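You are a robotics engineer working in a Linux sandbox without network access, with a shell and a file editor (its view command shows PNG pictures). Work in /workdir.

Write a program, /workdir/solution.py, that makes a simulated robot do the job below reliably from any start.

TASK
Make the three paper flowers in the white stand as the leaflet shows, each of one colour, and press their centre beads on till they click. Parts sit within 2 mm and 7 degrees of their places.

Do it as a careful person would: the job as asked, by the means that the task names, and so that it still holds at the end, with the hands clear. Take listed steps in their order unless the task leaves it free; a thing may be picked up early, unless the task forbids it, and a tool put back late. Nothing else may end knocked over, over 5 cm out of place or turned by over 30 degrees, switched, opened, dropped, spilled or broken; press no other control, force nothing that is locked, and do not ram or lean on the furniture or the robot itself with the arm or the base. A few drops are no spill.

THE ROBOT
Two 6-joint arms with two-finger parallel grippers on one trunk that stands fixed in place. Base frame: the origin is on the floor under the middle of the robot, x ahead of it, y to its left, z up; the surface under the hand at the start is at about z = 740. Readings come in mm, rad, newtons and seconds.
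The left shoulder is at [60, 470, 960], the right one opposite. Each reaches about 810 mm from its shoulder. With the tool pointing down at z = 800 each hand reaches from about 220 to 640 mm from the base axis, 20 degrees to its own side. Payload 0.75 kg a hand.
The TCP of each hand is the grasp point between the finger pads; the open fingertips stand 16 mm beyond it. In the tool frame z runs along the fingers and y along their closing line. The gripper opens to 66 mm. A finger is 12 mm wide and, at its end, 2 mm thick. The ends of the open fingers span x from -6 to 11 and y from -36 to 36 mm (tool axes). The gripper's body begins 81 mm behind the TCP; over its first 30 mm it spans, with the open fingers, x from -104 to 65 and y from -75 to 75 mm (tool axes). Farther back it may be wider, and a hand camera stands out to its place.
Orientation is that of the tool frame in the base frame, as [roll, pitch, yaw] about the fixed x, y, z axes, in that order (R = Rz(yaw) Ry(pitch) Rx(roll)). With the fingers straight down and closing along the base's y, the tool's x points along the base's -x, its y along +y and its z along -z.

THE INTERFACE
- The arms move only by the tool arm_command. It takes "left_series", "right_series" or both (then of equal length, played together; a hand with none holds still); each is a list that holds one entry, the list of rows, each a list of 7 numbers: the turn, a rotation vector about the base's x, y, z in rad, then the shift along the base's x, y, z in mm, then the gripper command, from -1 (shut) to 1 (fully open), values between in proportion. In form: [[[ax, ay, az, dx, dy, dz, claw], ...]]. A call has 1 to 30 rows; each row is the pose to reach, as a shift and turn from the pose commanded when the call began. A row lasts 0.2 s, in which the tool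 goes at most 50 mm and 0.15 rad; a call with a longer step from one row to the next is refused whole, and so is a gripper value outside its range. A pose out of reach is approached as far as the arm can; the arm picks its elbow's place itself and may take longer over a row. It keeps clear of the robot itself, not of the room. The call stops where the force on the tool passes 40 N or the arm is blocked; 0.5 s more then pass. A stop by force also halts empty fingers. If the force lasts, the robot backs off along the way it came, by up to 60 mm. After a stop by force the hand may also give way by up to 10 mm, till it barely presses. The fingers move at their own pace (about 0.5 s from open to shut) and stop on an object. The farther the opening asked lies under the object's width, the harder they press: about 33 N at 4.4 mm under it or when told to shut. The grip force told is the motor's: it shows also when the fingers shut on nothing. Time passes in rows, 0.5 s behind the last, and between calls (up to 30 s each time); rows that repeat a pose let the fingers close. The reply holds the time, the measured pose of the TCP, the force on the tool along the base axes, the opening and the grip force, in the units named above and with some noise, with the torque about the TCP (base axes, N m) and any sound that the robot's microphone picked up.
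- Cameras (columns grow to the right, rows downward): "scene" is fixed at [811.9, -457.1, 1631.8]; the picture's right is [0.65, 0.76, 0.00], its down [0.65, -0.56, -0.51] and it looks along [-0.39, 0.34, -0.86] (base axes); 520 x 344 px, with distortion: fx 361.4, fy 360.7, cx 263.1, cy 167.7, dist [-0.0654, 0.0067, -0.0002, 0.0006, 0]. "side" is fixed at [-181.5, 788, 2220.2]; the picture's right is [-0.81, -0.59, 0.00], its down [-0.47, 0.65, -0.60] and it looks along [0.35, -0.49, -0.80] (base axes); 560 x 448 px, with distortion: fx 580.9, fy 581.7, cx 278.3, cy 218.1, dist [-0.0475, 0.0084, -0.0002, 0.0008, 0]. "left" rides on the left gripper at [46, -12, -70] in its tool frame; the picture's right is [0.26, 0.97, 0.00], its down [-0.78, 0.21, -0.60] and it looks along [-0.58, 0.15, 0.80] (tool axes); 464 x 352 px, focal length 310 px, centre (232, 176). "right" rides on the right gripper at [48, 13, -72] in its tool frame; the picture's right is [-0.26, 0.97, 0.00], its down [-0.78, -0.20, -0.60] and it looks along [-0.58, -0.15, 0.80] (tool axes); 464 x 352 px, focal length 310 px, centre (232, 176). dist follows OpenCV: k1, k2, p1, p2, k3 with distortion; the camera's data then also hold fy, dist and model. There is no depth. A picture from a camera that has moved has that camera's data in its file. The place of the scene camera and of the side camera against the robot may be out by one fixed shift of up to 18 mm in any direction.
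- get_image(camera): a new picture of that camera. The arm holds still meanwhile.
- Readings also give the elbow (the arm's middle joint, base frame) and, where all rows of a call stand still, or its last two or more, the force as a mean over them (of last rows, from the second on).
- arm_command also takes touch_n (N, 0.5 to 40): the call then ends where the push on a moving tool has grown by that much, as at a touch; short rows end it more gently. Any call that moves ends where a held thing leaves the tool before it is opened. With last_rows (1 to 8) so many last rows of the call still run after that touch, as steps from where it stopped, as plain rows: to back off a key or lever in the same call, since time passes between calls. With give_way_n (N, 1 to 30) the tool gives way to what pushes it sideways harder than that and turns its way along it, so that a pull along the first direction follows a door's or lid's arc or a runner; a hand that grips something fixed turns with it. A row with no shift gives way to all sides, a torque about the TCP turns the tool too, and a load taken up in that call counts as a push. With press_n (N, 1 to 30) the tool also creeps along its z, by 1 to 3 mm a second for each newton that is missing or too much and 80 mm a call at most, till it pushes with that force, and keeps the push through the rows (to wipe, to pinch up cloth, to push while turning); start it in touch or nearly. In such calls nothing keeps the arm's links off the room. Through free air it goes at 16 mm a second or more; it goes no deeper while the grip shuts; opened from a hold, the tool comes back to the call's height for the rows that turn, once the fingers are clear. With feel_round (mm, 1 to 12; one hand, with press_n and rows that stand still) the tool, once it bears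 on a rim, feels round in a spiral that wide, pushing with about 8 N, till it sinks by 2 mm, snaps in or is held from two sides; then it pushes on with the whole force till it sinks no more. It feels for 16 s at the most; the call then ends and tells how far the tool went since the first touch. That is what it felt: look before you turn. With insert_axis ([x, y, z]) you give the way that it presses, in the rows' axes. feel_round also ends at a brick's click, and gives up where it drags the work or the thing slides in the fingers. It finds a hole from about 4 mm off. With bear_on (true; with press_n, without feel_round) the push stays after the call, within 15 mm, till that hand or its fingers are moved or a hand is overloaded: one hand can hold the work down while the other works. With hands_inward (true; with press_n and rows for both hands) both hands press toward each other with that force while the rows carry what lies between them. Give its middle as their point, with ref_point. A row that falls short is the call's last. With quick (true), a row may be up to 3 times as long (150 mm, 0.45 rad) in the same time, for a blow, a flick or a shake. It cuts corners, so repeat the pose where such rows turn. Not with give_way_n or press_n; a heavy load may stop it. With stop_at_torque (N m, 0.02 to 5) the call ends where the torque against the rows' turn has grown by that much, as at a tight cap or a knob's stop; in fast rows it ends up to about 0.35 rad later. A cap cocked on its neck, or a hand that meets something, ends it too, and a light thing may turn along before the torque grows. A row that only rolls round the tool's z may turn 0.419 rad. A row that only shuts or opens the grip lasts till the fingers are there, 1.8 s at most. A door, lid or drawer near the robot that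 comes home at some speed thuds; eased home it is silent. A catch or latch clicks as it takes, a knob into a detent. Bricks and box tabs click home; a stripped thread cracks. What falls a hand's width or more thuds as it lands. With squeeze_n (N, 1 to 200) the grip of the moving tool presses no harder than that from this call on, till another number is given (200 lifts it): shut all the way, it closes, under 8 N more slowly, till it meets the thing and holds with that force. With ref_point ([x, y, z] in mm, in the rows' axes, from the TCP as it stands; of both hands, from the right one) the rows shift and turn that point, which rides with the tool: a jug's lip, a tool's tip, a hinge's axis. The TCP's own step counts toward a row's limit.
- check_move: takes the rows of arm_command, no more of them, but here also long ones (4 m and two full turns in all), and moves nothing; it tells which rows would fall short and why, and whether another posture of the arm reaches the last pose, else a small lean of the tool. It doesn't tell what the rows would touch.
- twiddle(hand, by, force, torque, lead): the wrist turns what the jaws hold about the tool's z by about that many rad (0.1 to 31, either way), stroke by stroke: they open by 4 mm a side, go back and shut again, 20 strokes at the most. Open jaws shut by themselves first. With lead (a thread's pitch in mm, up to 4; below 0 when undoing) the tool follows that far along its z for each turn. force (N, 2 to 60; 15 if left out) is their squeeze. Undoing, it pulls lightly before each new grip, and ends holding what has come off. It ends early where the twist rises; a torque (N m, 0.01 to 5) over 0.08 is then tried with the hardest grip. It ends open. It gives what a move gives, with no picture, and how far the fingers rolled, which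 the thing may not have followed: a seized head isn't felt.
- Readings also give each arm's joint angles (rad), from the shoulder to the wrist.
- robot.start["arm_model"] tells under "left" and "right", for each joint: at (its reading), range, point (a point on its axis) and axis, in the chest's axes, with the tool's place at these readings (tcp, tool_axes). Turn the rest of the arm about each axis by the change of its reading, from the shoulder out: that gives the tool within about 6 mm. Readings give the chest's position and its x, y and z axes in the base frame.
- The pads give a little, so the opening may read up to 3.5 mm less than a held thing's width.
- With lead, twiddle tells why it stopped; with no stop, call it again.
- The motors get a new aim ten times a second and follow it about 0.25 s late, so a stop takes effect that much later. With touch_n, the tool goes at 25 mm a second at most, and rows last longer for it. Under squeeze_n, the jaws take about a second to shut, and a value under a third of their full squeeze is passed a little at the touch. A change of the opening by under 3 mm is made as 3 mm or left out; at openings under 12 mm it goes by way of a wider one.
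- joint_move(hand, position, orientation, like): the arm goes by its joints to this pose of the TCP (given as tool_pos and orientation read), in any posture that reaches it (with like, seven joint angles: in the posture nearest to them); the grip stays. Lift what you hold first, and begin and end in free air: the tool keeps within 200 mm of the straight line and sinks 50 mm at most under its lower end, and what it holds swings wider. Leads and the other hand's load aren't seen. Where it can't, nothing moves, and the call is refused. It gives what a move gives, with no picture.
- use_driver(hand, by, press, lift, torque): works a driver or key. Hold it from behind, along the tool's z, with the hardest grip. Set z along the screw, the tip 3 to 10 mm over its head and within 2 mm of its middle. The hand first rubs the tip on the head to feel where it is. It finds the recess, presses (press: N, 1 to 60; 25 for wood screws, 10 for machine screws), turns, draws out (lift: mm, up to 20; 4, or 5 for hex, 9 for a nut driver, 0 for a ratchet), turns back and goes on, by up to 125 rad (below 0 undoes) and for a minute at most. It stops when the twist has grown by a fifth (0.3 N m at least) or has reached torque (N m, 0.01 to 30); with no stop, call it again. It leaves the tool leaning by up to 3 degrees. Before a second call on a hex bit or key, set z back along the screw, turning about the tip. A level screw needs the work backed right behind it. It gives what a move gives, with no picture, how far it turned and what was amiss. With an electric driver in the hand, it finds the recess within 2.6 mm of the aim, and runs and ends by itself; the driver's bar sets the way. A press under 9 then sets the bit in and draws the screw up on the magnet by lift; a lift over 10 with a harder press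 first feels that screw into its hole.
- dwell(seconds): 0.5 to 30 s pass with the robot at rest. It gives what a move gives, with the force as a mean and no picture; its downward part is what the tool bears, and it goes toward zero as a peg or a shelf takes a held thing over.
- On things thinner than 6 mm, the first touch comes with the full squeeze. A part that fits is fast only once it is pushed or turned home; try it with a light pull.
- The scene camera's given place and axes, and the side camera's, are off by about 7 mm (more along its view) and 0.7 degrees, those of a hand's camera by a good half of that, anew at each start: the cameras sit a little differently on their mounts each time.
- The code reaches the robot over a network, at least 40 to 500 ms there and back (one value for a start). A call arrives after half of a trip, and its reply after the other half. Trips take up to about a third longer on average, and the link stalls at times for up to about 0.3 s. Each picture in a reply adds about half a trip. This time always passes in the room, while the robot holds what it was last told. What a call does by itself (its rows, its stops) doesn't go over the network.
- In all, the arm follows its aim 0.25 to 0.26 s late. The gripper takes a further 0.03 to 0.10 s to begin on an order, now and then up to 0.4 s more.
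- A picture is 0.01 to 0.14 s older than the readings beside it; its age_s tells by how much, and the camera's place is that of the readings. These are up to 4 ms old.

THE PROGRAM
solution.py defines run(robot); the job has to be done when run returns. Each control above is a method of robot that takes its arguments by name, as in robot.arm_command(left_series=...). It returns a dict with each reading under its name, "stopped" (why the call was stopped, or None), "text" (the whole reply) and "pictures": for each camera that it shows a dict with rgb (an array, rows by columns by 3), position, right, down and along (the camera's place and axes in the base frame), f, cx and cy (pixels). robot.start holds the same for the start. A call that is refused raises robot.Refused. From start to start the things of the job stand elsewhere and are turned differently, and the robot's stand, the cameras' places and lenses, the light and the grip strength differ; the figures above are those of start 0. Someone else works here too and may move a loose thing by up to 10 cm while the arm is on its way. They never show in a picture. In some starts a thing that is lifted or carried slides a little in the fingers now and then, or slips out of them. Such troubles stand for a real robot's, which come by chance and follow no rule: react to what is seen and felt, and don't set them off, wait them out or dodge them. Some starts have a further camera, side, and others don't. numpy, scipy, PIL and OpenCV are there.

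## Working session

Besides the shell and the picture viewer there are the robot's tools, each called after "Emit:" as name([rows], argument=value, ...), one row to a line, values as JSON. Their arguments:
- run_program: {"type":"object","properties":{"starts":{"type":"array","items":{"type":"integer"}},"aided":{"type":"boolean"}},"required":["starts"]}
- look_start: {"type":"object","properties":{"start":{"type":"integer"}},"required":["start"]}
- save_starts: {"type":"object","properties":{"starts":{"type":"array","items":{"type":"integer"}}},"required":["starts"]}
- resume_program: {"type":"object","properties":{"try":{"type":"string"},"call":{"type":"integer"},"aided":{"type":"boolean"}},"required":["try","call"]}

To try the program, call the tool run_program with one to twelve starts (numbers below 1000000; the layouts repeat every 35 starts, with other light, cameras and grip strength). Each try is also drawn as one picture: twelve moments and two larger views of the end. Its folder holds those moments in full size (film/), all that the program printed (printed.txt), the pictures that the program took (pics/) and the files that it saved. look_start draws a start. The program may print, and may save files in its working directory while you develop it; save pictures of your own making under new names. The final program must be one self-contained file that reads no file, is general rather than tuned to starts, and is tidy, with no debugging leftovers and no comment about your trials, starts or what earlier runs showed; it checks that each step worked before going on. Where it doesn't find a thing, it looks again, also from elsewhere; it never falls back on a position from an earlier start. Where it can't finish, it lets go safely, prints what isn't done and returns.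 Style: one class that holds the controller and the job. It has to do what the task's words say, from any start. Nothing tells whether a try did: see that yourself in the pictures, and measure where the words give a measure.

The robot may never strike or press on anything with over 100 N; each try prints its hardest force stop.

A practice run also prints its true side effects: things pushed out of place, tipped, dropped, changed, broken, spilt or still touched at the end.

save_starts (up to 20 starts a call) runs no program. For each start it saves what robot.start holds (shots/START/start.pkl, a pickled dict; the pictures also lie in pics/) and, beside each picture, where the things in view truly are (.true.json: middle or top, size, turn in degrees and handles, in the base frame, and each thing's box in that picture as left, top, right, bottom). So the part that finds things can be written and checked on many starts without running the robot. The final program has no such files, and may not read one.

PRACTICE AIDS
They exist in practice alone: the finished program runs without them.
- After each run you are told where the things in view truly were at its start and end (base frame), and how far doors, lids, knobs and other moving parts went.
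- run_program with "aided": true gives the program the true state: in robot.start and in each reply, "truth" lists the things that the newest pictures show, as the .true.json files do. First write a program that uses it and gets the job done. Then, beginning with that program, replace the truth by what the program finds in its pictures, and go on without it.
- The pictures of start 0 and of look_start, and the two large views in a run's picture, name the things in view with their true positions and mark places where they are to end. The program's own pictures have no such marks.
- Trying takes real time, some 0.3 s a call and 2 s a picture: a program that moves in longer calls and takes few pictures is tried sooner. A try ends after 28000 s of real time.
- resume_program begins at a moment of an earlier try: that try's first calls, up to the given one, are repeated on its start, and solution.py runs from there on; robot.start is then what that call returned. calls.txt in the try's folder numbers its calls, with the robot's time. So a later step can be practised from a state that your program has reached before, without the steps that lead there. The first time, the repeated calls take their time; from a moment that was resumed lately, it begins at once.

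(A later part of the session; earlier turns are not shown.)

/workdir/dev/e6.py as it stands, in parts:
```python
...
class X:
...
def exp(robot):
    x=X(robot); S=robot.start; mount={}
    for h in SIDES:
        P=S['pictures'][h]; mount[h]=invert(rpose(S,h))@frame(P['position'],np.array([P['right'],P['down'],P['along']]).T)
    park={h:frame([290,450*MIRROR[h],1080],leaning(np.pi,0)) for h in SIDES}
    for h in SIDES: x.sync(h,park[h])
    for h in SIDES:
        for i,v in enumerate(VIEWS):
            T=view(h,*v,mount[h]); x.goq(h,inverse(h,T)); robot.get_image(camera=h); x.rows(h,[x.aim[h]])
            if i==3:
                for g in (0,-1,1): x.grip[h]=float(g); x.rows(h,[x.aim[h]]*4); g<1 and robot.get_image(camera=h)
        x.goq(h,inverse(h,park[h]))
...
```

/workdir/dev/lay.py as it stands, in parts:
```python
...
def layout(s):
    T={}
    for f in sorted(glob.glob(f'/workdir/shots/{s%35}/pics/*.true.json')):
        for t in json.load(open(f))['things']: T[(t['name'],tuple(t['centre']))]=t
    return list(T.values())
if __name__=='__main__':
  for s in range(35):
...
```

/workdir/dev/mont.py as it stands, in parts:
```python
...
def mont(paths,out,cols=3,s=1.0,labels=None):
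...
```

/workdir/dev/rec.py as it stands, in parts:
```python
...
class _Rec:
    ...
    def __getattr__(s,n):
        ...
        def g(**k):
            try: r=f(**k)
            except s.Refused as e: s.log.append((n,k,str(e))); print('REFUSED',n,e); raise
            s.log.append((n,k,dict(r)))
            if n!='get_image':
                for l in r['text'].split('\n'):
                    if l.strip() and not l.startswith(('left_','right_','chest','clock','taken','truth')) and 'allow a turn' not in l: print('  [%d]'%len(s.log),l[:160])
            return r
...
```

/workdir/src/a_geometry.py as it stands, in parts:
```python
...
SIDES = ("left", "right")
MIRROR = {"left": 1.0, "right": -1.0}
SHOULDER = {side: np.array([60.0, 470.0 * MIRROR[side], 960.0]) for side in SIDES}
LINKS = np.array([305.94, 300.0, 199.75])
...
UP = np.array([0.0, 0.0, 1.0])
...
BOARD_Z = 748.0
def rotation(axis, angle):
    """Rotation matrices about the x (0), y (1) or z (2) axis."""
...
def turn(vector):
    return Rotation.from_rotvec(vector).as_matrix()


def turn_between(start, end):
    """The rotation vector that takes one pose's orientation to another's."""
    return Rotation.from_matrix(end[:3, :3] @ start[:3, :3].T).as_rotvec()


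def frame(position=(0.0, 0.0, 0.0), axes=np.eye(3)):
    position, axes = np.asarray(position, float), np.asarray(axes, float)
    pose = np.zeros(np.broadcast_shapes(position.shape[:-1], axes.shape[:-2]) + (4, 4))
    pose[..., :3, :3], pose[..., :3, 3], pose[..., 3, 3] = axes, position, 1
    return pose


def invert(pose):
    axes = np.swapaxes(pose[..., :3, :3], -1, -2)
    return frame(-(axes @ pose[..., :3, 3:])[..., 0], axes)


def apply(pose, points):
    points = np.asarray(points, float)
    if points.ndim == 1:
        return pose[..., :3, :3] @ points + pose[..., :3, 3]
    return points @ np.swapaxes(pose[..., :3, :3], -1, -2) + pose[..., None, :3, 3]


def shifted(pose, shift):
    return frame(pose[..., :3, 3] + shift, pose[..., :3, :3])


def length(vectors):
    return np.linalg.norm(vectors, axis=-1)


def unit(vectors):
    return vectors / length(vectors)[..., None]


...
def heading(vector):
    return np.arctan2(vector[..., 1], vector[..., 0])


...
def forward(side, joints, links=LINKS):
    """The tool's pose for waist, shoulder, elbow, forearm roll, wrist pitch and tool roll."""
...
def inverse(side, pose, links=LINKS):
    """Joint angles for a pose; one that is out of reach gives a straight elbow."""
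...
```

View /workdir/view/a.png

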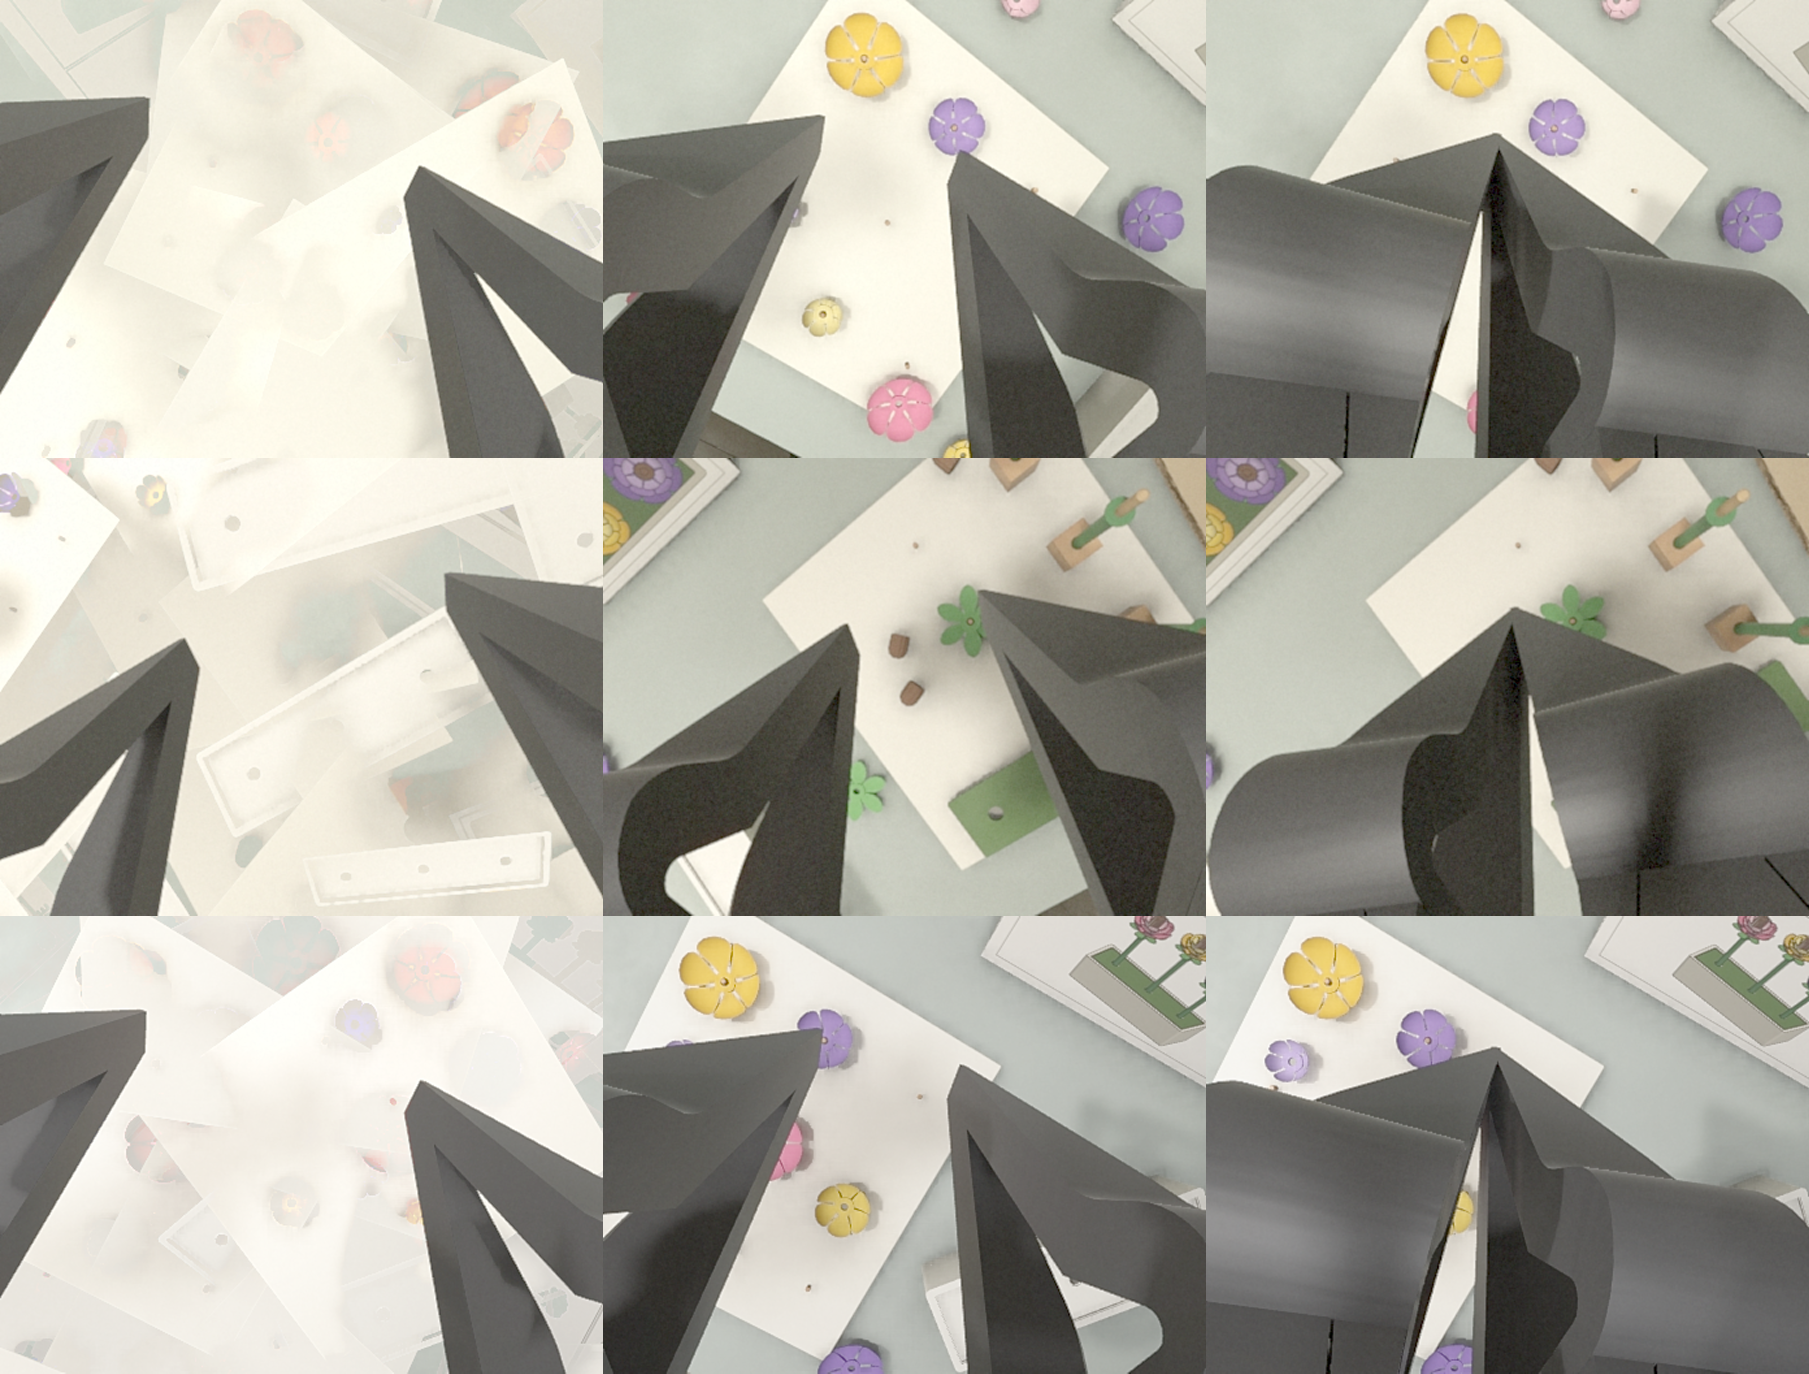

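```bash
cd /workdir; cat > src/b_shapes.py <<'E'

# ---------------------------------------------------------------- the parts

HUES = {"purple": 66, "pink": 24, "yellow": -78, "green": -127, "wood": -45}
SIXTH = np.pi / 3


def ring(radius, height, x=0.0, count=24):
    angles = np.arange(count) * 2 * np.pi / count
    return np.stack([x + radius * np.cos(angles), radius * np.sin(angles), np.full(count, float(height))], 1)


def make_shape(solids, sheets=(), holes=(), **facts):
    """A silhouette model: convex solids, thin sheets (polygons) and holes (pairs of rings)."""
    pieces = [*solids, *sheets, *(rim for hole in holes for rim in hole)]
    points = np.concatenate(pieces)
    low, high = points.min(0), points.max(0)
    return Record(points=points, cuts=np.cumsum([len(piece) for piece in pieces])[:-1],
                  solids=len(solids), sheets=len(sheets), centre=(low + high) / 2,
                  size=float((high - low).max()), **facts)


def petal_shape(radii, half_angles, heights, hub, **facts):
    """Six petals, the first along x, round a hub with a hole."""
    sheets = []
    for k in range(6):
        angles = k * SIXTH + np.outer(half_angles, np.linspace(-1, 1, 5))
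        grid = np.stack([radii[:, None] * np.cos(angles), radii[:, None] * np.sin(angles),
                         np.broadcast_to(heights[:, None], angles.shape)], -1)
        sheets += [np.concatenate([inner, outer[::-1]]) for inner, outer in zip(grid, grid[1:])]
    return make_shape([np.concatenate([ring(7, 0), ring(7, hub)])], sheets, [(ring(2.95, 0), ring(2.95, hub))],
                      radius=radii[-1], height=max(heights[-1], hub), hub=hub, **facts)


def cup_shape(radius, height, foot, curve, slit, corner, bluntness, bulge):
    t = np.array([0, .2, .4, .58, .7, .8, .88, .94, .98, 1])
    radii = 6.5 + (radius - 6.5) * (t + bulge * t * (1 - t))
    gap = np.interp(t, [0, corner], [slit, slit / 4])
    rounding = np.sqrt(np.clip(1 - np.clip((t - corner) / (1 - corner), 0, 1) ** bluntness, 0, 1))
    return petal_shape(radii, (SIXTH / 2 - gap / 2 / radii) * rounding, foot + (height - foot) * t ** curve, 5.0)


def collar_shape():
    t = np.array([0, .15, .3, .5, .65, .78, .87, .94, .98, 1])
    along = 6.5 + 20.5 * t
    across = 6.62 * np.clip(np.sin(np.pi * (0.07 + 0.93 * t)), 0, 1) ** 0.47
    return petal_shape(np.hypot(along, across), np.arctan2(across, along), 6 + 1.8 * t ** 2, 7.8)


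SHAPES = {
    "collar": collar_shape(),
    "large": cup_shape(28.0, 13, 2.08, 2.04, 2.0, 0.48, 4.07, 0.60),
    "middle": cup_shape(21.5, 13, 1.77, 2.01, 1.1, 0.51, 3.47, 0.55),
    "small": cup_shape(15.5, 12, 2.45, 2.34, 1.0, 0.58, 3.51, 0.47),
}
CUPS = ("large", "middle", "small")
E
cat > src/c_vision.py <<'E'

# ---------------------------------------------------------------- seeing

def blur(image, sigma):
    return cv2.GaussianBlur(np.asarray(image, np.float32), (0, 0), sigma)


def grow(mask, pixels):
    """Widens a mask by so many pixels, or narrows it if that is below zero."""
    disc = cv2.getStructuringElement(cv2.MORPH_ELLIPSE, (2 * abs(pixels) + 1,) * 2)
    return (cv2.dilate if pixels > 0 else cv2.erode)(mask.astype(np.uint8), disc) > 0


def white_of(rgb):
    """The colour of the brightest neutral things in a picture."""
    pixels = cv2.blur(rgb.astype(np.float32), (5, 5)).reshape(-1, 3)
    floor = pixels.min(1)
    return np.median(pixels[floor >= np.percentile(floor, 94)], 0)


def colour_mask(shot, colour):
    """Pixels of one hue, whatever their brightness."""
    if colour not in shot.masks:
        smooth = blur(shot.image, 0.8) + 0.015
        red, blue = np.log(smooth[..., 0] / smooth[..., 1]), np.log(smooth[..., 2] / smooth[..., 1])
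        hue = np.radians(HUES[colour])
        strength = red * np.cos(hue) + blue * np.sin(hue)
        stray = np.abs(blue * np.cos(hue) - red * np.sin(hue))
        least = 0.17 if colour in ("pink", "purple") else 0.25
        shot.masks[colour] = ((strength > least) & (stray < 0.05 + 0.24 * strength)
                              & (smooth.max(2) > 0.08) & shot.clear)
    return shot.masks[colour]


def blobs(mask, least):
    """The mask's connected patches, each as an array of (column, row)."""
    count, labels = cv2.connectedComponents(grow(grow(mask, 1), -1).astype(np.uint8))
    sizes = np.bincount(labels.ravel(), minlength=count)
    return [np.argwhere(labels == k)[:, ::-1].astype(float) for k in range(1, count) if sizes[k] >= least]


def project(shot, points):
    local = apply(invert(shot.pose), points)
    return local[..., :2] / np.maximum(local[..., 2:], 5.0) * shot.focal + shot.centre


def rays(shot, pixels):
    flat = (np.asarray(pixels, float) - shot.centre) / shot.focal
    return np.concatenate([flat, np.ones_like(flat[..., :1])], -1) @ shot.pose[:3, :3].T


def on_level(shot, pixels, height):
    """Where the pixels' rays meet a level plane."""
    eye, ways = shot.pose[:3, 3], rays(shot, pixels)
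    return eye + ways * ((height - eye[2]) / np.minimum(ways[..., 2], -0.05))[..., None]


def scale_at(shot, point):
    """Pixels a millimetre at a point."""
    return shot.focal / max(apply(invert(shot.pose), point)[2], 5.0)


def window(shot, points, margin):
    """The part of the picture round some points, as left, top, right, bottom."""
    pixels, size = project(shot, points), shot.image.shape[1::-1]
    low = np.clip(pixels.min(0) - margin, 0, size).astype(int)
    return (*low, *np.clip(pixels.max(0) + margin + 1, 0, size).astype(int))


def crop(image, box):
    return image[box[1]:box[3], box[0]:box[2]]


def render(shot, shape, pose, box, sigma=1.0):
    """How much of each pixel in the box the shape covers."""
    size, fine = (box[2] - box[0], box[3] - box[1]), 3
    pixels = ((project(shot, apply(pose, shape.points)) - box[:2] + 0.5) * fine - 0.5) * 16
    pieces = np.split(np.round(pixels).astype(np.int32), shape.cuts)
    canvas = np.zeros((size[1] * fine, size[0] * fine), np.uint8)
    for piece in pieces[:shape.solids]:
        cv2.fillConvexPoly(canvas, cv2.convexHull(piece), 255, 8, 4)
    for piece in pieces[shape.solids:shape.solids + shape.sheets]:
        cv2.fillPoly(canvas, [piece], 255, 8, 4)
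    rims = pieces[shape.solids + shape.sheets:]
    for pair in zip(rims[::2], rims[1::2]):
        area, common = cv2.intersectConvexConvex(*(cv2.convexHull(rim.astype(np.float32)) for rim in pair))
        if area > 0:
            cv2.fillConvexPoly(canvas, np.round(common).astype(np.int32), 0, 8, 4)
    return blur(cv2.resize(canvas, size, interpolation=cv2.INTER_AREA), sigma) / 255


def unmix(image, model, clear):
    """Each pixel's share of the thing's colour against the colour beside it, and how sure that is."""
    def local_colour(where):
        weight = (where & clear).astype(np.float32)
        return blur(image * weight[..., None], 2.5) / (blur(weight, 2.5)[..., None] + 1e-6), blur(weight, 2.5) > 0.01

    (inner, has_inner), (outer, has_outer) = local_colour(model > 0.88), local_colour(model < 0.06)
    ii, io, oo = (inner * inner).sum(2), (inner * outer).sum(2), (outer * outer).sum(2)
    pi, po = (image * inner).sum(2), (image * outer).sum(2)
    slack = 2e-3 * ii * oo / (ii + oo + 1e-6) + 1e-5
    ii, io, oo, pi, po = ii + slack, io + slack, oo + slack, pi + slack, po + slack
    own, other = np.maximum(pi * oo - po * io, 0), np.maximum(po * ii - pi * io, 0)
    contrast = (ii * oo - io * io) / np.maximum(ii, oo)
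    return own / (own + other + 1e-12), contrast / (contrast + 0.03 ** 2) * (has_inner & has_outer & clear)


def fit(shape, colours, pose, shots, trust=(30.0, 0.6, 1.0), stages=(3.0, 1.5, 0, 0)):
    """Moves a shape till its outline matches the pictures.

    A stage above zero matches the colour masks blurred by so many pixels, a zero the fine edges.
    Trust is the expected error of the given pose: place (mm), tilt and spin (rad).
    Returns the pose and the share of the outline's area that still disagrees.
    """
    first, miss = pose, 9.0
    stiffness = np.diag(1 / np.array([trust[0]] * 3 + [trust[1]] * 2 + [trust[2]]) ** 2)

    def moved(start, step):
        axes = start[:3, :3] @ turn(step[3:])
        return frame(apply(start, shape.centre) + step[:3] - axes @ shape.centre, axes)

    for stage in stages:
        sigma, views = max(stage, 1.0), []
        for shot in shots:
            box = window(shot, apply(pose, shape.points), 6 + 3 * stage)
            if min(box[2] - box[0], box[3] - box[1]) < 10:
                continue
            clear = crop(shot.clear, box)
            mask = crop(np.any([colour_mask(shot, colour) for colour in colours], 0), box)
            if stage:
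                seen, weight = blur(mask, sigma) / (blur(clear, sigma) + 1e-6), clear.astype(np.float32)
            else:
                seen, weight = unmix(crop(shot.image, box), render(shot, shape, pose, box), clear)
            views.append((shot, box, seen, weight, mask))
        if not views:
            return pose, 9.0
        pixel = sigma / scale_at(views[0][0], apply(pose, shape.centre))
        probes = np.diag([0.6 * pixel] * 3 + [2.5 * pixel / shape.size] * 3)
        for _ in range(4 if stage else 2):
            gone = np.r_[apply(pose, shape.centre) - apply(first, shape.centre),
                         first[:3, :3].T @ turn_between(first, pose)]
            normal, pull = stiffness.copy(), -stiffness @ gone
            for shot, box, seen, weight, _ in views:
                error = seen - render(shot, shape, pose, box, sigma)
                slopes = np.array([(render(shot, shape, moved(pose, probe), box, sigma)
                                    - render(shot, shape, moved(pose, -probe), box, sigma)).ravel() / (2 * probe.sum())
                                   for probe in probes])
                weighted = slopes * (4 * sigma * weight / (1 + (error / 0.4) ** 2)).ravel()
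                normal += weighted @ slopes.T
                pull += weighted @ error.ravel()
            step = np.linalg.solve(normal, pull)
            step /= max(1.0, length(step[3:]) / 0.3)
            pose = moved(pose, step)
            if (np.abs(step) < 0.3 * probes.diagonal()).all():
                break
    wrong = total = 0.0
    for shot, box, _, _, mask in views:
        model, clear = render(shot, shape, pose, box), crop(shot.clear, box)
        near = grow(model > 0.5, 4) & clear
        wrong += np.clip(np.abs(blur(mask, 1.0) - model) * 2 - 0.5, 0, 1)[near].sum()
        total += model[clear].sum()
    return pose, wrong / total if total > 20 else 9.0


def petal_guesses(shot, colour):
    """Flat-lying cups or collars that could explain the patches of one colour."""
    guesses = []
    for pixels in blobs(colour_mask(shot, colour), 60):
        spots = on_level(shot, pixels, BOARD_Z + 6)
        middle = spots.mean(0)
        offsets = (spots - middle)[:, :2]
        radii = length(offsets)
        reach = np.percentile(radii, 97) * 1.03
        if not 10 < reach < 38:
            continue
        outer = radii > 0.75 * reach
        spin = np.angle((radii[outer] ** 4 * np.exp(6j * heading(offsets[outer]))).sum()) / 6
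        kinds = ["collar"] if colour == "green" else sorted(CUPS, key=lambda k: abs(np.log(SHAPES[k].radius / reach)))
        guesses.append((kinds[0], frame(middle - 6 * UP, rotation(2, spin))))
    return guesses
E
cat > dev/off.py <<'E'
import sys,glob,pickle,time,json,os
os.environ['OMP_NUM_THREADS']='1'; os.environ['OPENBLAS_NUM_THREADS']='1'
for f in sorted(glob.glob('/workdir/src/[abc]_*.py')): exec(compile(open(f).read(),f,'exec'))
sys.path.insert(0,'/workdir/dev'); from mont import mont; from plot import plot; from lay import layout
np.set_printoptions(precision=2,suppress=True,linewidth=220); cv2.setNumThreads(1)
def rpose(r,h): return frame(r[h+'_tool_pos'],Rotation.from_euler('xyz',r[h+'_orientation']).as_matrix())
def cpose(P): return frame(P['position'],Rotation.from_matrix(np.array([P['right'],P['down'],P['along']]).T).as_matrix())
def bgr(shot,g=0.8): return (np.clip(shot.image*0.85,0,1)**g*255).astype(np.uint8)[...,::-1].copy()
def outline(im,shot,shape,pose,col=(0,0,255),s=1):
    a=render(shot,shape,pose,(0,0,464,352),0.5); a=cv2.resize(a,None,fx=s,fy=s,interpolation=cv2.INTER_LINEAR)
    c,_=cv2.findContours((a>.5).astype(np.uint8),cv2.RETR_LIST,cv2.CHAIN_APPROX_NONE); cv2.drawContours(im,c,-1,col,1)
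E
cat > dev/t1.py <<'E'
exec(open('/workdir/dev/off.py').read())
def load(st,h):
    S,L,_=pickle.load(open(f'/workdir/runs/013_start{st}/log.pkl','rb'))
    mount=invert(rpose(S,h))@cpose(S['pictures'][h])
    I=[i for i,l in enumerate(L) if l[0]=='get_image' and l[1]['camera']==h]; Ps=[L[i][2]['pictures'][h] for i in I]
    op=[0,1,2,3,6,7,8,9]; w=np.median([white_of(Ps[k]['rgb']) for k in op],0); mx=(np.max([Ps[k]['rgb'] for k in op],0)/w).max(2)
    clear=~grow(cv2.morphologyEx((mx<0.45).astype(np.uint8),cv2.MORPH_CLOSE,np.ones((41,41),np.uint8)),3)
    shots=[Record(side=h,image=(P['rgb']/w).astype(np.float32),pose=cpose(P),q=inverse(h,cpose(P)@invert(mount)),focal=P['f'],centre=np.array([P['cx']-.5,P['cy']-.5]),clear=clear,masks={},width=L[i-1][2][h+'_grip_width'],before=rpose(L[i-1][2],h),after=rpose(L[i+1][2],h)) for P,i in zip(Ps,I)]
    return shots,op,mount,mx
if __name__=='__main__':
  out={}
  for st in map(int,sys.argv[1:]):
    ims=[]
    for h in SIDES:
        shots,op,mount,mx=load(st,h); t0=time.time(); obs=[]
        if st==8: print([( (s.pose@invert(mount))[:3,3]-s.before[:3,3],(s.pose@invert(mount))[:3,3]-s.after[:3,3]) for s in shots[:4]])
        for k in op:
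            s=shots[k]; im=bgr(s)
            for c in('pink','yellow','purple','green'):
                for kind,g in petal_guesses(s,c):
                    p,m=fit(SHAPES[kind],[c],g,[s],stages=(2.5,0,0)); outline(im,s,SHAPES[kind],p,(0,0,255) if m>.15 else (255,255,0))
                    cv2.putText(im,'%s%.2f'%(kind[0],m),tuple(project(s,p[:3,3]).astype(int)+[15,0]),0,.5,(255,0,0),1)
                    obs.append((k,c,kind,invert(s.pose)@p,m))
            ims.append(im)
        print(st,h,len(obs),time.time()-t0); out[h]=obs
    pickle.dump(out,open(f'/tmp/obs{st}.pkl','wb')); mont(ims,f'/workdir/view/s{st}.png',4)
E
python3 dev/t1.py 8 1 9 & python3 dev/t1.py 23 33; wait
```

```text
23 left 59 4.461956739425659
23 right 53 4.171129465103149
33 left 56 3.9201700687408447
33 right 53 3.5557894706726074
[(array([-0.11,  0.26,  0.19]), array([-0.21,  0.36,  0.09])), (array([ 1.32, -1.62, -0.03]), array([ 1.42, -1.82,  0.07])), (array([ 0.71, -1.96,  0.22]), array([ 0.51, -1.96,  0.02])), (array([ 0.9 , -2.1 ,  0.44]), array([ 0.8 , -2.  , -0.06]))]
8 left 54 3.4444427490234375
[(array([ 0.19,  0.  , -0.4 ]), array([ 0.09, -0.1 , -0.3 ])), (array([-1.86,  0.18, -0.53]), array([-1.76,  0.28, -0.43])), (array([-1.94, -0.27, -0.62]), array([-2.14, -0.27, -0.82])), (array([-2.07, -0.44, -0.48]), array([-2.17, -0.54, -0.88]))]
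8 right 60 4.241483211517334
1 left 64 4.146568536758423
1 right 52 3.3780641555786133
9 left 51 3.206876754760742
9 right 55 3.504361867904663
```

View /workdir/view/s8.png

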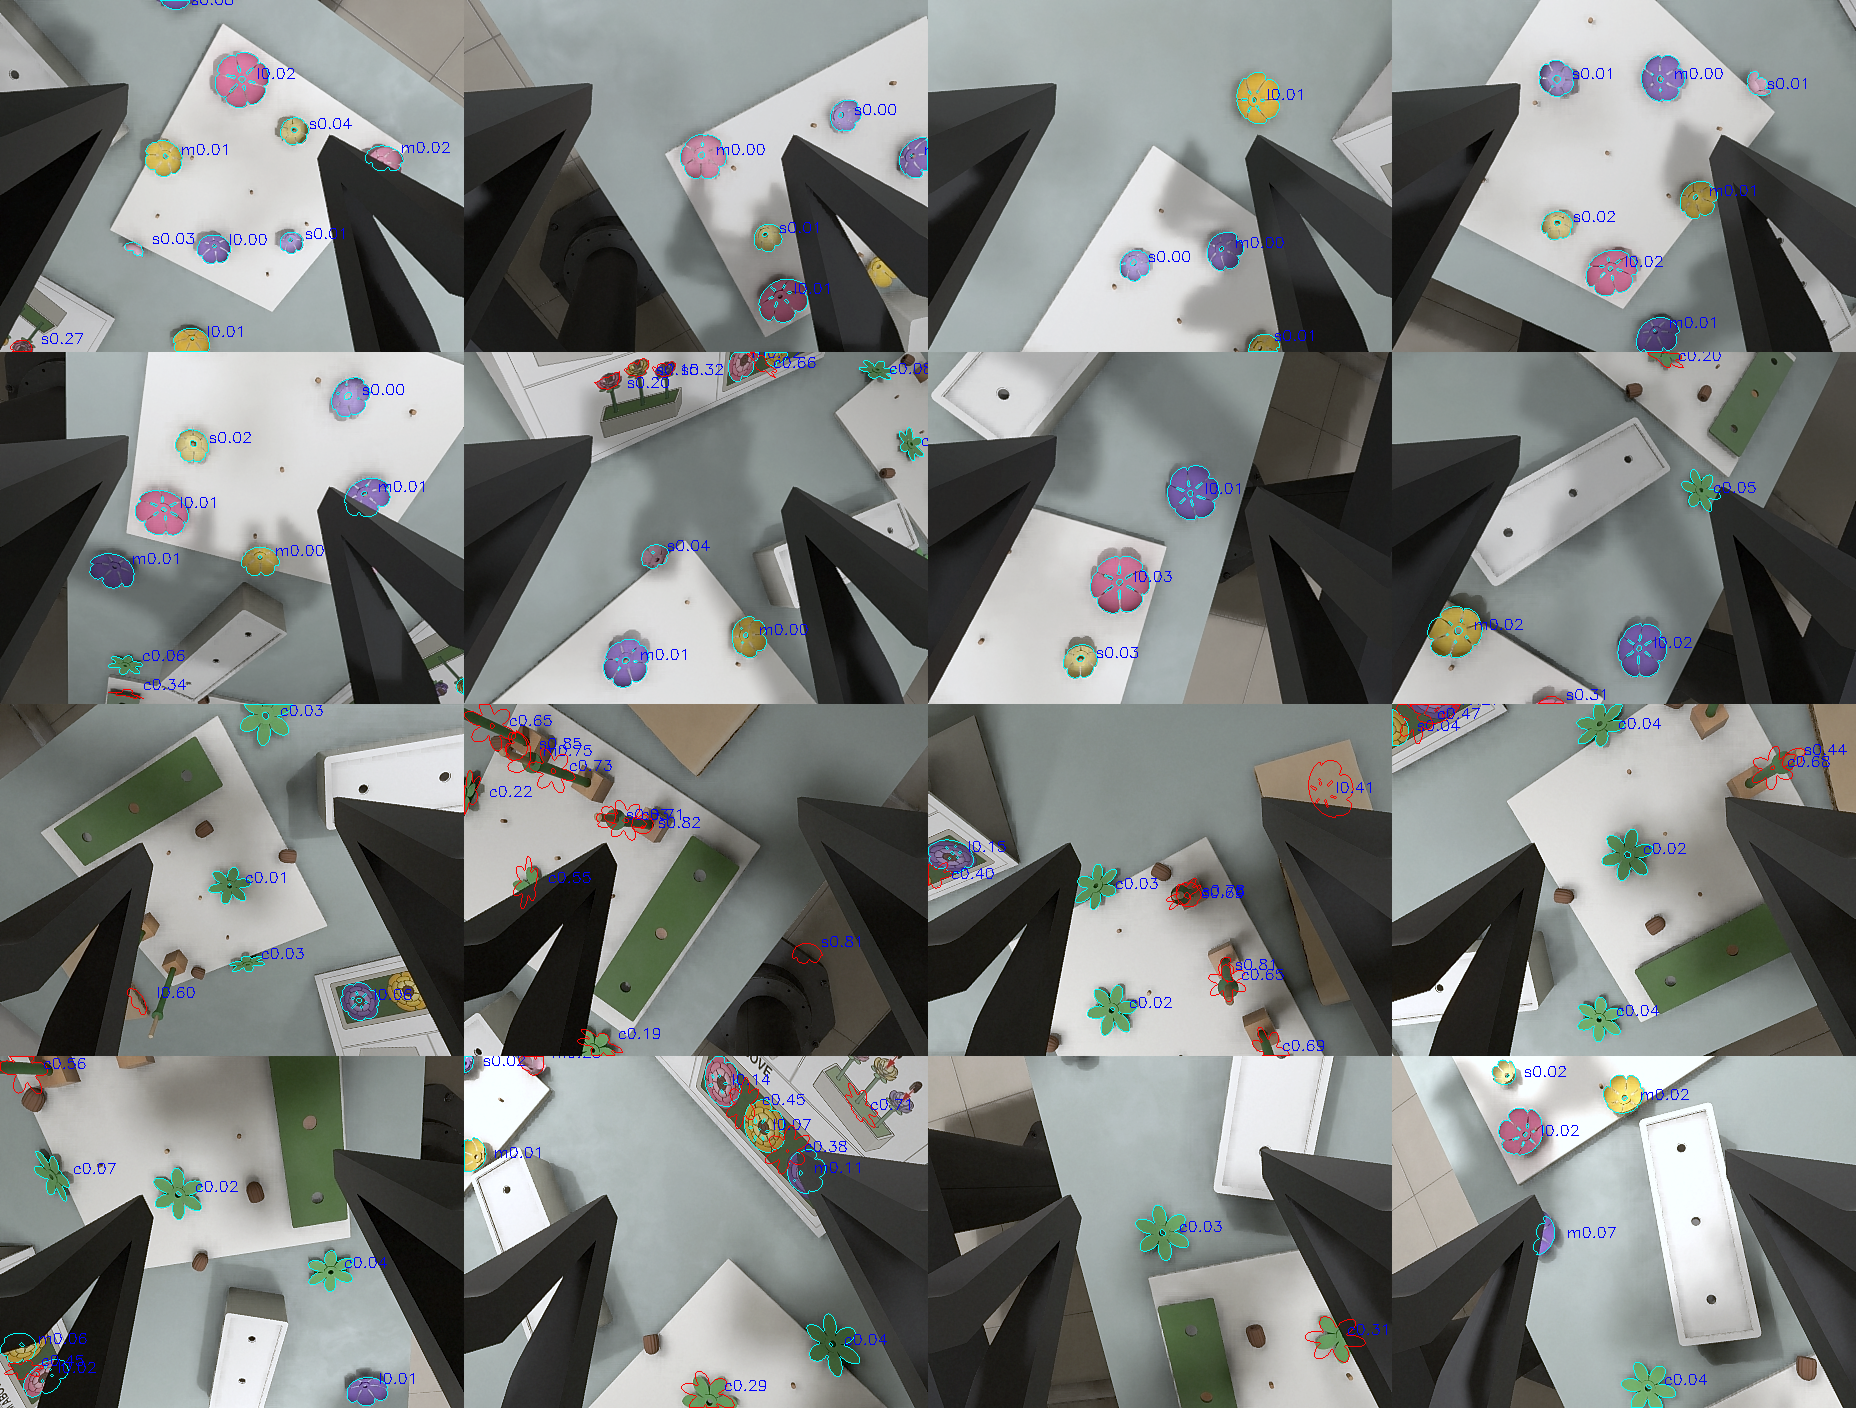

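```bash
cd /workdir
cat > dev/t2.py <<'E'
exec(open('/workdir/dev/t1.py').read().split("if __name__")[0])
from scipy.optimize import least_squares
def grav(h,q):
    T=forward(h,q); E=SHOULDER[h]+LINKS[0]*(rotation(2,q[0])@rotation(1,q[1]))[:,0]; W=T[:3,3]-LINKS[2]*T[:3,2]
    F=rotation(2,q[0])@rotation(1,q[1]+q[2]); G=F@rotation(0,q[3]); O=[SHOULDER[h],SHOULDER[h],E,W,W,W]; Ax=[UP,F[:,1],F[:,1],F[:,0],G[:,1],T[:3,2]]
    ms=[(0.8,(SHOULDER[h]+E)/2,1),(0.75,(E+W)/2,2),(0.85,W+T[:3,2]*90,5)]
    return np.array([sum(m*9.8e-3*np.dot(np.cross(c-O[j],-UP),Ax[j]) for m,c,l in ms if l>=j) for j in range(6)])
NAME={'large':'large','middle':'middle','small':'small','leaf':'collar'}
ALL={}
for st in (1,8,9,23,33):
    O=pickle.load(open(f'/tmp/obs{st}.pkl','rb')); TR=[(NAME[t['name'].split()[0]],np.array(t['centre']),t['tilt']) for t in layout(st) if t['name'].split()[0] in NAME]
    for h in SIDES:
        shots,op,mount,mx=load(st,h); D=[]
        for k,c,kind,p,m in O[h]:
            s=shots[k]; sh=SHAPES[kind]; loc=apply(p,sh.centre); px=project(s,apply(s.pose@p,sh.points))
            if m>0.06 or px.min()<1 or (px.max(0)>[462,350]).any() or s.clear[px[:,1].astype(int),px[:,0].astype(int)].mean()<0.9: continue
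            w=apply(s.pose,loc); d=[length((w-t[1])[:2])+(99 if t[0]!=kind else 0) for t in TR]; j=int(np.argmin(d))
            if d[j]<55 and TR[j][2]<8: D.append((k,j,loc))
        mount0=frame([48,-12.5*MIRROR[h],-72],mount[:3,:3])
        for src in ('read','mix'):
          q=np.array([inverse(h,frame(shots[k].before[:3,3],(shots[k].before if src=='read' else shots[k].pose@invert(mount))[:3,:3])) for k,_,_ in D]); J=np.array([j for _,j,_ in D]); X=np.array([l for *_,l in D]); P0=np.array([t[1] for t in TR])
          g=np.array([grav(h,a) for a in q])
          sig=np.r_[.03,.03,.03,.05,.05,.05, 5,5,5, 5,5,5,.006,.006,.006, 5,5,5,.02,.02, [.003]*3,.05,.05,.05]
          def res(x,u,full=False):
            y=x[:26]*sig*u; T=frame(SHOULDER[h]+y[15:18],turn([y[18],y[19],0]))@frame(-SHOULDER[h])@forward(h,q+y[:6]+g*y[20:26],LINKS+y[6:9])@frame(y[9:12])@mount0@frame(axes=turn(y[12:15]))
            P=P0+x[26:].reshape(-1,3)*[.4,.4,.7]; c=(invert(T)@np.c_[P[J],np.ones(len(J))][...,None])[:,:3,0]
            r=np.c_[(c[:,:2]/c[:,2:]-X[:,:2]/X[:,2:])*310,(c[:,2]/X[:,2]-1)*100]
            return r if full else np.r_[(r/[.35,.35,1.5]).ravel(),x]
          for name,idx in [('off',[*range(6),*range(9,15)]),('links',[*range(8),*range(9,15)]),('links+flex',[*range(8),*range(9,15),*range(20,26)]),('all',[*range(8),*range(9,26)])]:
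            if src=='mix' and name!='links': continue
            u=np.zeros(26); u[idx]=1; s=least_squares(res,np.zeros(26+P0.size),args=(u,)); s=least_squares(res,s.x,args=(u,),loss='cauchy',f_scale=2.5); r=res(s.x,u,True); y=s.x[:26]*sig*u
            print(st,h[0],src,name.ljust(10),len(D),'cost %3.0f'%s.cost,'mad',1.48*np.median(np.abs(r),0),'dz %.1f'%np.median(r[:,2]),*(['off',np.round(y[:6]*1e3),'L',y[6:8].round(1),'m',y[9:12].round(1),np.round(y[12:15]*1e3)] if name=='links' and src=='read' else []),*(['base',y[15:18].round(),np.round(y[18:20]*1e3),'flex',np.round(y[21:25]*1e3)] if name=='all' else []))
            if name=='links' and src=='read': ALL[st,h]=y
pickle.dump(ALL,open('/tmp/cal.pkl','wb'))
E
python3 dev/t2.py
```

```text
1 l read off        20 cost  39 mad [0.31 0.21 1.85] dz -0.0
1 l read links      20 cost  39 mad [0.34 0.24 1.84] dz 0.0 off [  3.  -4.   6. -16. -20. -19.] L [ 0.4 -1. ] m [8.9 0.9 1.7] [1. 4. 3.]
1 l read links+flex 20 cost  30 mad [0.16 0.17 1.77] dz 0.2
1 l read all        20 cost  24 mad [0.08 0.13 1.96] dz -0.0 base [-4.  1. -1.] [-3.  5.] flex [0. 0. 2. 5.]
1 l mix links      20 cost  38 mad [0.27 0.25 1.82] dz 0.1
1 r read off        7 cost  10 mad [0.21 0.14 1.77] dz 1.2
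1 r read links      7 cost   9 mad [0.2  0.1  2.27] dz 1.5 off [  9.  -6.   2. -31.  23.  53.] L [-0.3  4.7] m [-6.2  0.5  2.9] [-1. -1.  0.]
1 r read links+flex 7 cost   8 mad [0.14 0.1  2.27] dz 1.5
1 r read all        7 cost   7 mad [0.07 0.03 1.56] dz 1.1 base [ 3.  2. -1.] [-2. -0.] flex [-0. -0. -2. -2.]
1 r mix links      7 cost   9 mad [0.14 0.08 2.45] dz 1.7
8 l read off        21 cost  32 mad [0.29 0.32 1.22] dz 0.8
8 l read links      21 cost  23 mad [0.17 0.24 1.03] dz 0.6 off [  51.  -10.    7. -137.  -22.  -12.] L [-0.5 -4. ] m [ 1.8  2.  -2.7] [-3.  2.  1.]
8 l read links+flex 21 cost  19 mad [0.15 0.19 1.01] dz 0.4
8 l read all        21 cost  14 mad [0.1  0.12 1.03] dz 0.6 base [-0.  4.  2.] [-2.  5.] flex [0. 1. 8. 8.]
8 l mix links      21 cost  24 mad [0.2  0.24 1.05] dz 0.6
8 r read off        11 cost  12 mad [0.14 0.09 1.88] dz 0.8
8 r read links      11 cost  12 mad [0.19 0.12 1.84] dz 0.8 off [  6.  -7.   7. -12. -18.  38.] L [-0.7 -1.4] m [ 3.6 -0.7 -6.7] [ 4. -6. -3.]
8 r read links+flex 11 cost  11 mad [0.11 0.14 1.88] dz 0.8
8 r read all        11 cost  10 mad [0.08 0.11 1.88] dz 0.8 base [-1.  1.  0.] [1. 1.] flex [-0. -0. 16. 16.]
8 r mix links      11 cost  12 mad [0.17 0.09 1.86] dz 0.8
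9 l read off        24 cost  24 mad [0.07 0.19 1.63] dz -0.1
9 l read links      24 cost  22 mad [0.15 0.14 1.54] dz -0.0 off [ -2.   3.  -6.   4.  15. -95.] L [1.2 0.5] m [-1.1  3.9 -2.8] [1. 3. 1.]
9 l read links+flex 24 cost  22 mad [0.15 0.14 1.5 ] dz -0.0
9 l read all        24 cost  18 mad [0.06 0.1  1.58] dz -0.2 base [2. 1. 2.] [-3. 11.] flex [-0. -0. -1. -1.]
9 l mix links      24 cost  23 mad [0.17 0.1  1.54] dz -0.1
9 r read off        14 cost  37 mad [0.15 0.27 3.52] dz 1.2
9 r read links      14 cost  36 mad [0.14 0.15 3.49] dz 1.2 off [  4.   6. -11.  -7.  -2. 134.] L [-0.4 -2. ] m [ 3.5 -0.5 -2.9] [-4. -5. -2.]
9 r read links+flex 14 cost  35 mad [0.16 0.2  3.46] dz 1.2
9 r read all        14 cost  31 mad [0.09 0.13 3.74] dz 1.4 base [-3.  1.  3.] [0. 0.] flex [ 0. -1.  0.  1.]
9 r mix links      14 cost  36 mad [0.08 0.09 3.59] dz 1.2
23 l read off        24 cost  41 mad [0.19 0.39 0.66] dz 0.1
23 l read links      24 cost  36 mad [0.11 0.44 0.71] dz 0.0 off [ 18.  -4.  -6. -46.  30. -84.] L [0.3 3.1] m [ 0.2 -1.1  2.2] [0. 3. 1.]
23 l read links+flex 24 cost  30 mad [0.15 0.33 0.69] dz 0.2
23 l read all        24 cost  18 mad [0.1  0.14 0.8 ] dz -0.0 base [ 1.  4. -2.] [-7.  9.] flex [-0. -1. -2. -8.]
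23 l mix links      24 cost  29 mad [0.14 0.34 0.68] dz 0.0
23 r read off        13 cost   3 mad [0.1  0.07 0.76] dz -0.3
23 r read links      13 cost   3 mad [0.14 0.05 0.63] dz -0.1 off [  1.   3. -10.  -6.  19.  20.] L [0.1 0.7] m [-3.9 -1.1  2.8] [-1.  0.  0.]
23 r read links+flex 13 cost   3 mad [0.11 0.05 0.63] dz -0.1
23 r read all        13 cost   2 mad [0.07 0.04 0.71] dz -0.2 base [ 1.  1. -1.] [ 1. -1.] flex [-0. -0. -4. -2.]
23 r mix links      13 cost   3 mad [0.07 0.07 0.69] dz -0.0
33 l read off        23 cost  74 mad [0.35 0.27 1.14] dz 0.5
33 l read links      23 cost  62 mad [0.24 0.4  1.03] dz 0.4 off [-17.  10.  -6.  64.  36. -13.] L [3.4 3.1] m [-3.   5.1 -2.5] [-3. -2. -2.]
33 l read links+flex 23 cost  55 mad [0.32 0.44 1.27] dz 0.3
33 l read all        23 cost  26 mad [0.15 0.15 1.32] dz 0.6 base [ 8. -1.  7.] [ 0. -7.] flex [-0.  0. 15. 12.]
33 l mix links      23 cost  60 mad [0.31 0.35 0.92] dz 0.5
33 r read off        10 cost  11 mad [0.18 0.08 1.47] dz -0.1
33 r read links      10 cost  11 mad [0.18 0.13 1.5 ] dz -0.1 off [ -13.   14.  -23.   21.   36. -118.] L [ 0.9 -1.8] m [-2.2 -0.8 -6.6] [-7. -1. -2.]
33 r read links+flex 10 cost   9 mad [0.1  0.09 1.61] dz -0.2
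33 r read all        10 cost   8 mad [0.08 0.04 1.64] dz -0.2 base [3. 1. 2.] [ 7. -0.] flex [ 2.  1.  2. -3.]
33 r mix links      10 cost   9 mad [0.12 0.08 1.5 ] dz -0.2
```

```bash
cd /workdir; cat > dev/t3.py <<'E'
exec(open('/workdir/dev/t1.py').read().split("if __name__")[0])
from scipy.optimize import least_squares
CAL=pickle.load(open('/tmp/cal.pkl','rb')); D=[]
def wedge(p,w,sg):
    xl,xh,th,bxl,bxh,byi,byo,y0=p
    return np.array([[x,sg*(w/2+y0+y),z] for z,xs,ys in((16,(xl,xh),(0,th)),(-34,(bxl,bxh),(byi,byo))) for x in xs for y in ys])
for i,((st,h),y) in enumerate(CAL.items()):
    shots,op,mount,mx=load(st,h); M=frame([48,-12.5*MIRROR[h],-72]+y[9:12],mount[:3,:3]@turn(y[12:15]))
    for g,w in((mx,66),(shots[4].image.max(2),shots[4].width),(shots[5].image.max(2),shots[5].width)):
        big=cv2.resize(g.astype(np.float32),None,fx=4,fy=4,interpolation=cv2.INTER_CUBIC); c,_=cv2.findContours((big<(.48 if w==66 else .42)).astype(np.uint8),cv2.RETR_EXTERNAL,cv2.CHAIN_APPROX_NONE)
        px=(np.concatenate([a[:,0] for a in c if len(a)>800])[::8]+.5)/4-.5; px=px[(px.min(1)>3)&(px[:,0]<460)&(px[:,1]<348)]
        hi=cv2.dilate(g.astype(np.float32),np.ones((7,7)))[px[:,1].astype(int),px[:,0].astype(int)]; px=px[hi>.7]
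        D.append((i,M,w,px))
print([d[2] for d in D[:6]])
def dist(px,P):
    H=P[cv2.convexHull(P.astype(np.float32),returnPoints=False)[:,0]]; E=np.roll(H,-1,0)-H; N=unit(np.c_[E[:,1],-E[:,0]])
    return ((px[:,None]-H)*N).sum(2).max(1)
def res(x,full=False):
    out=[]
    for i,M,w,px in D:
        s=Record(pose=shifted(M,x[8+3*i:11+3*i]),focal=310.3,centre=np.array([231.5,175.5]))
        W=[project(s,wedge(x[:8],w,sg)) for sg in(1,-1)]; d=np.minimum(*[dist(px,a) for a in W])
        tip=project(Record(pose=M,focal=310.3,centre=s.centre),np.array([[3,w/2,16],[3,-w/2,16]])); near=length(px[:,None]-tip).min(1)<(130 if w>60 else 80)
        out.append(d[near])
    return out if full else np.r_[np.concatenate(out),x[8:]/1.5*3]
x=np.r_[-2,8,2,-12,18,1,22,0,np.zeros(30)]
for fs in(4,1,.5): x=least_squares(res,x,loss='cauchy',f_scale=fs,diff_step=None,max_nfev=25).x
print(x[:8]); print(x[8:].reshape(-1,3).T); print([round(float(np.median(d)),2) for d in res(x,True)]); print([round(float(np.median(np.abs(d))),2) for d in res(x,True)])
print((np.array([M[:3,3] for i,M,w,px in D[::3]])+x[8:].reshape(-1,3)).T)
E
time python3 dev/t3.py
```

```text
[66, 33.0, 0.0, 66, 33.0, 0.0]
[ -1.38   8.73   0.13 -18.85  18.67   4.51  22.11   0.03]
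[[-0.7  -0.25 -0.84  1.2  -0.1  -0.09  0.29  0.27  1.17  0.56]
 [ 1.67  1.03 -1.18  0.53  0.68 -1.87  0.25 -0.13  0.24 -1.18]
 [ 1.4   0.72 -0.69 -0.95  0.3   0.12  0.29 -0.07  1.18  1.96]]
[-0.04, 0.15, -0.46, -0.18, 0.45, -0.44, 0.04, 0.05, -0.62, -0.02, 0.07, -1.13, 0.03, -0.11, -0.19, 0.08, -0.15, -0.22, 0.08, -0.04, -0.32, 0.03, -0.04, -0.15, -0.02, 0.45, -0.29, -0.03, 0.11, 6.12]
[0.72, 0.31, 0.9, 0.39, 0.45, 1.04, 0.29, 0.26, 0.62, 0.26, 0.27, 1.13, 0.28, 0.38, 1.06, 0.36, 0.47, 0.74, 0.35, 0.41, 0.48, 0.31, 0.28, 0.35, 0.14, 0.59, 1.01, 0.39, 0.56, 6.12]
[[ 56.2   41.54  48.99  52.77  46.84  51.38  48.46  44.4   46.16  46.36]
 [ -9.9   13.99 -11.71  12.38  -7.93  10.16 -13.37  11.31  -7.18  10.49]
 [-68.87 -68.36 -75.36 -79.6  -74.54 -74.8  -69.46 -69.26 -73.35 -76.59]]
real	0m25.721s
user	0m25.390s
sys	0m0.164s
```

```bash
cd /workdir; cat >> src/b_shapes.py <<'E'


def box_corners(xs, ys, zs):
    return np.array([(x, y, z) for x in xs for y in ys for z in zs], float)


def finger_shape(opening, roots=True):
    """Both fingers in the tool frame."""
    solids = []
    for sign in (1, -1):
        pieces = [np.concatenate([box_corners((-1.4, 8.7), (0, 0.2), (16,)), box_corners((-18.9, 18.7), (4.5, 22.1), (-34,))])]
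        if roots:
            pieces.append(np.concatenate([box_corners((-25, 21), (5, 44), (-27,)), box_corners((-25, 30), (5, 44), (-50,))]))
        solids += [(piece + [0, opening / 2, 0]) * [1, sign, 1] for piece in pieces]
    return make_shape(solids)
E
cat > dev/t4.py <<'E'
exec(open('/workdir/dev/t1.py').read().split("if __name__")[0])
CAL=pickle.load(open('/tmp/cal.pkl','rb')); ims=[]
for (st,h),y in CAL.items():
    shots,op,mount,mx=load(st,h); M=frame([48,-12.5*MIRROR[h],-72],mount[:3,:3])
    dark=np.zeros(mx.shape,np.uint8)
    for px in blobs(grow(grow(mx<0.48,-2),2)|(mx<0.48),3000): cv2.fillConvexPoly(dark,cv2.convexHull(px.astype(np.int32)),1)
    dark=(grow(dark,-3))|((mx<.48)&grow(dark,2))
    s=Record(pose=M,focal=310.3,centre=shots[0].centre,image=shots[0].image,masks={'finger':dark},clear=np.ones(mx.shape,bool))
    s.clear[:,:25]=s.clear[:,-25:]=s.clear[270:]=False
    t0=time.time(); p,m=fit(finger_shape(66,False),['finger'],frame(),[s],trust=(8,.002,.002),stages=(10,4,1.5,1)); M2=invert(p)@M
    print(st,h,M2[:3,3],M[:3,3]+y[9:12],round(m,3),turn_between(M,M2)*1e3,round(time.time()-t0,1))
    if st in(1,33):
      for k in (3,4,5):
        im=bgr(shots[k],.5); s.pose=M2; outline(im,s,finger_shape(shots[k].width),frame()); ims.append(im)
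mont(ims,'view/a.png',3,1.0)
E
python3 dev/t4.py
```

```text
1 left [ 55.89  -9.84 -68.78] [ 56.9  -11.57 -70.27] 0.0 [ 2.46  5.47 -5.71] 0.5
1 right [ 41.38  13.92 -68.3 ] [ 41.79  12.96 -69.08] 0.0 [ 2.93  1.48 -2.49] 0.3
8 left [ 48.5  -11.92 -75.54] [ 49.84 -10.53 -74.67] 0.0 [-2.76  3.74 -3.88] 0.3
8 right [ 52.85  12.   -79.45] [ 51.57  11.84 -78.66] 0.0 [ 4.64  3.93 -2.79] 0.4
9 left [ 46.68  -7.94 -74.46] [ 46.94  -8.61 -74.84] 0.0 [-0.48  2.55 -3.43] 0.4
9 right [ 50.84  10.13 -75.24] [ 51.47  12.03 -74.92] 0.0 [1.03 2.   6.11] 0.4
23 left [ 48.39 -13.36 -69.43] [ 48.16 -13.61 -69.75] 0.0 [-0.24  0.8  -3.34] 0.3
23 right [ 43.93  11.47 -69.58] [ 44.12  11.44 -69.19] 0.0 [-2.46  2.8   5.81] 0.4
33 left [ 46.03  -7.42 -73.34] [ 44.98  -7.42 -74.53] 0.0 [-0.16 -2.34 -1.75] 0.4
33 right [ 45.81  10.85 -76.6 ] [ 45.8   11.68 -78.55] 0.001 [ 2.65 -1.86  5.71] 0.4
```

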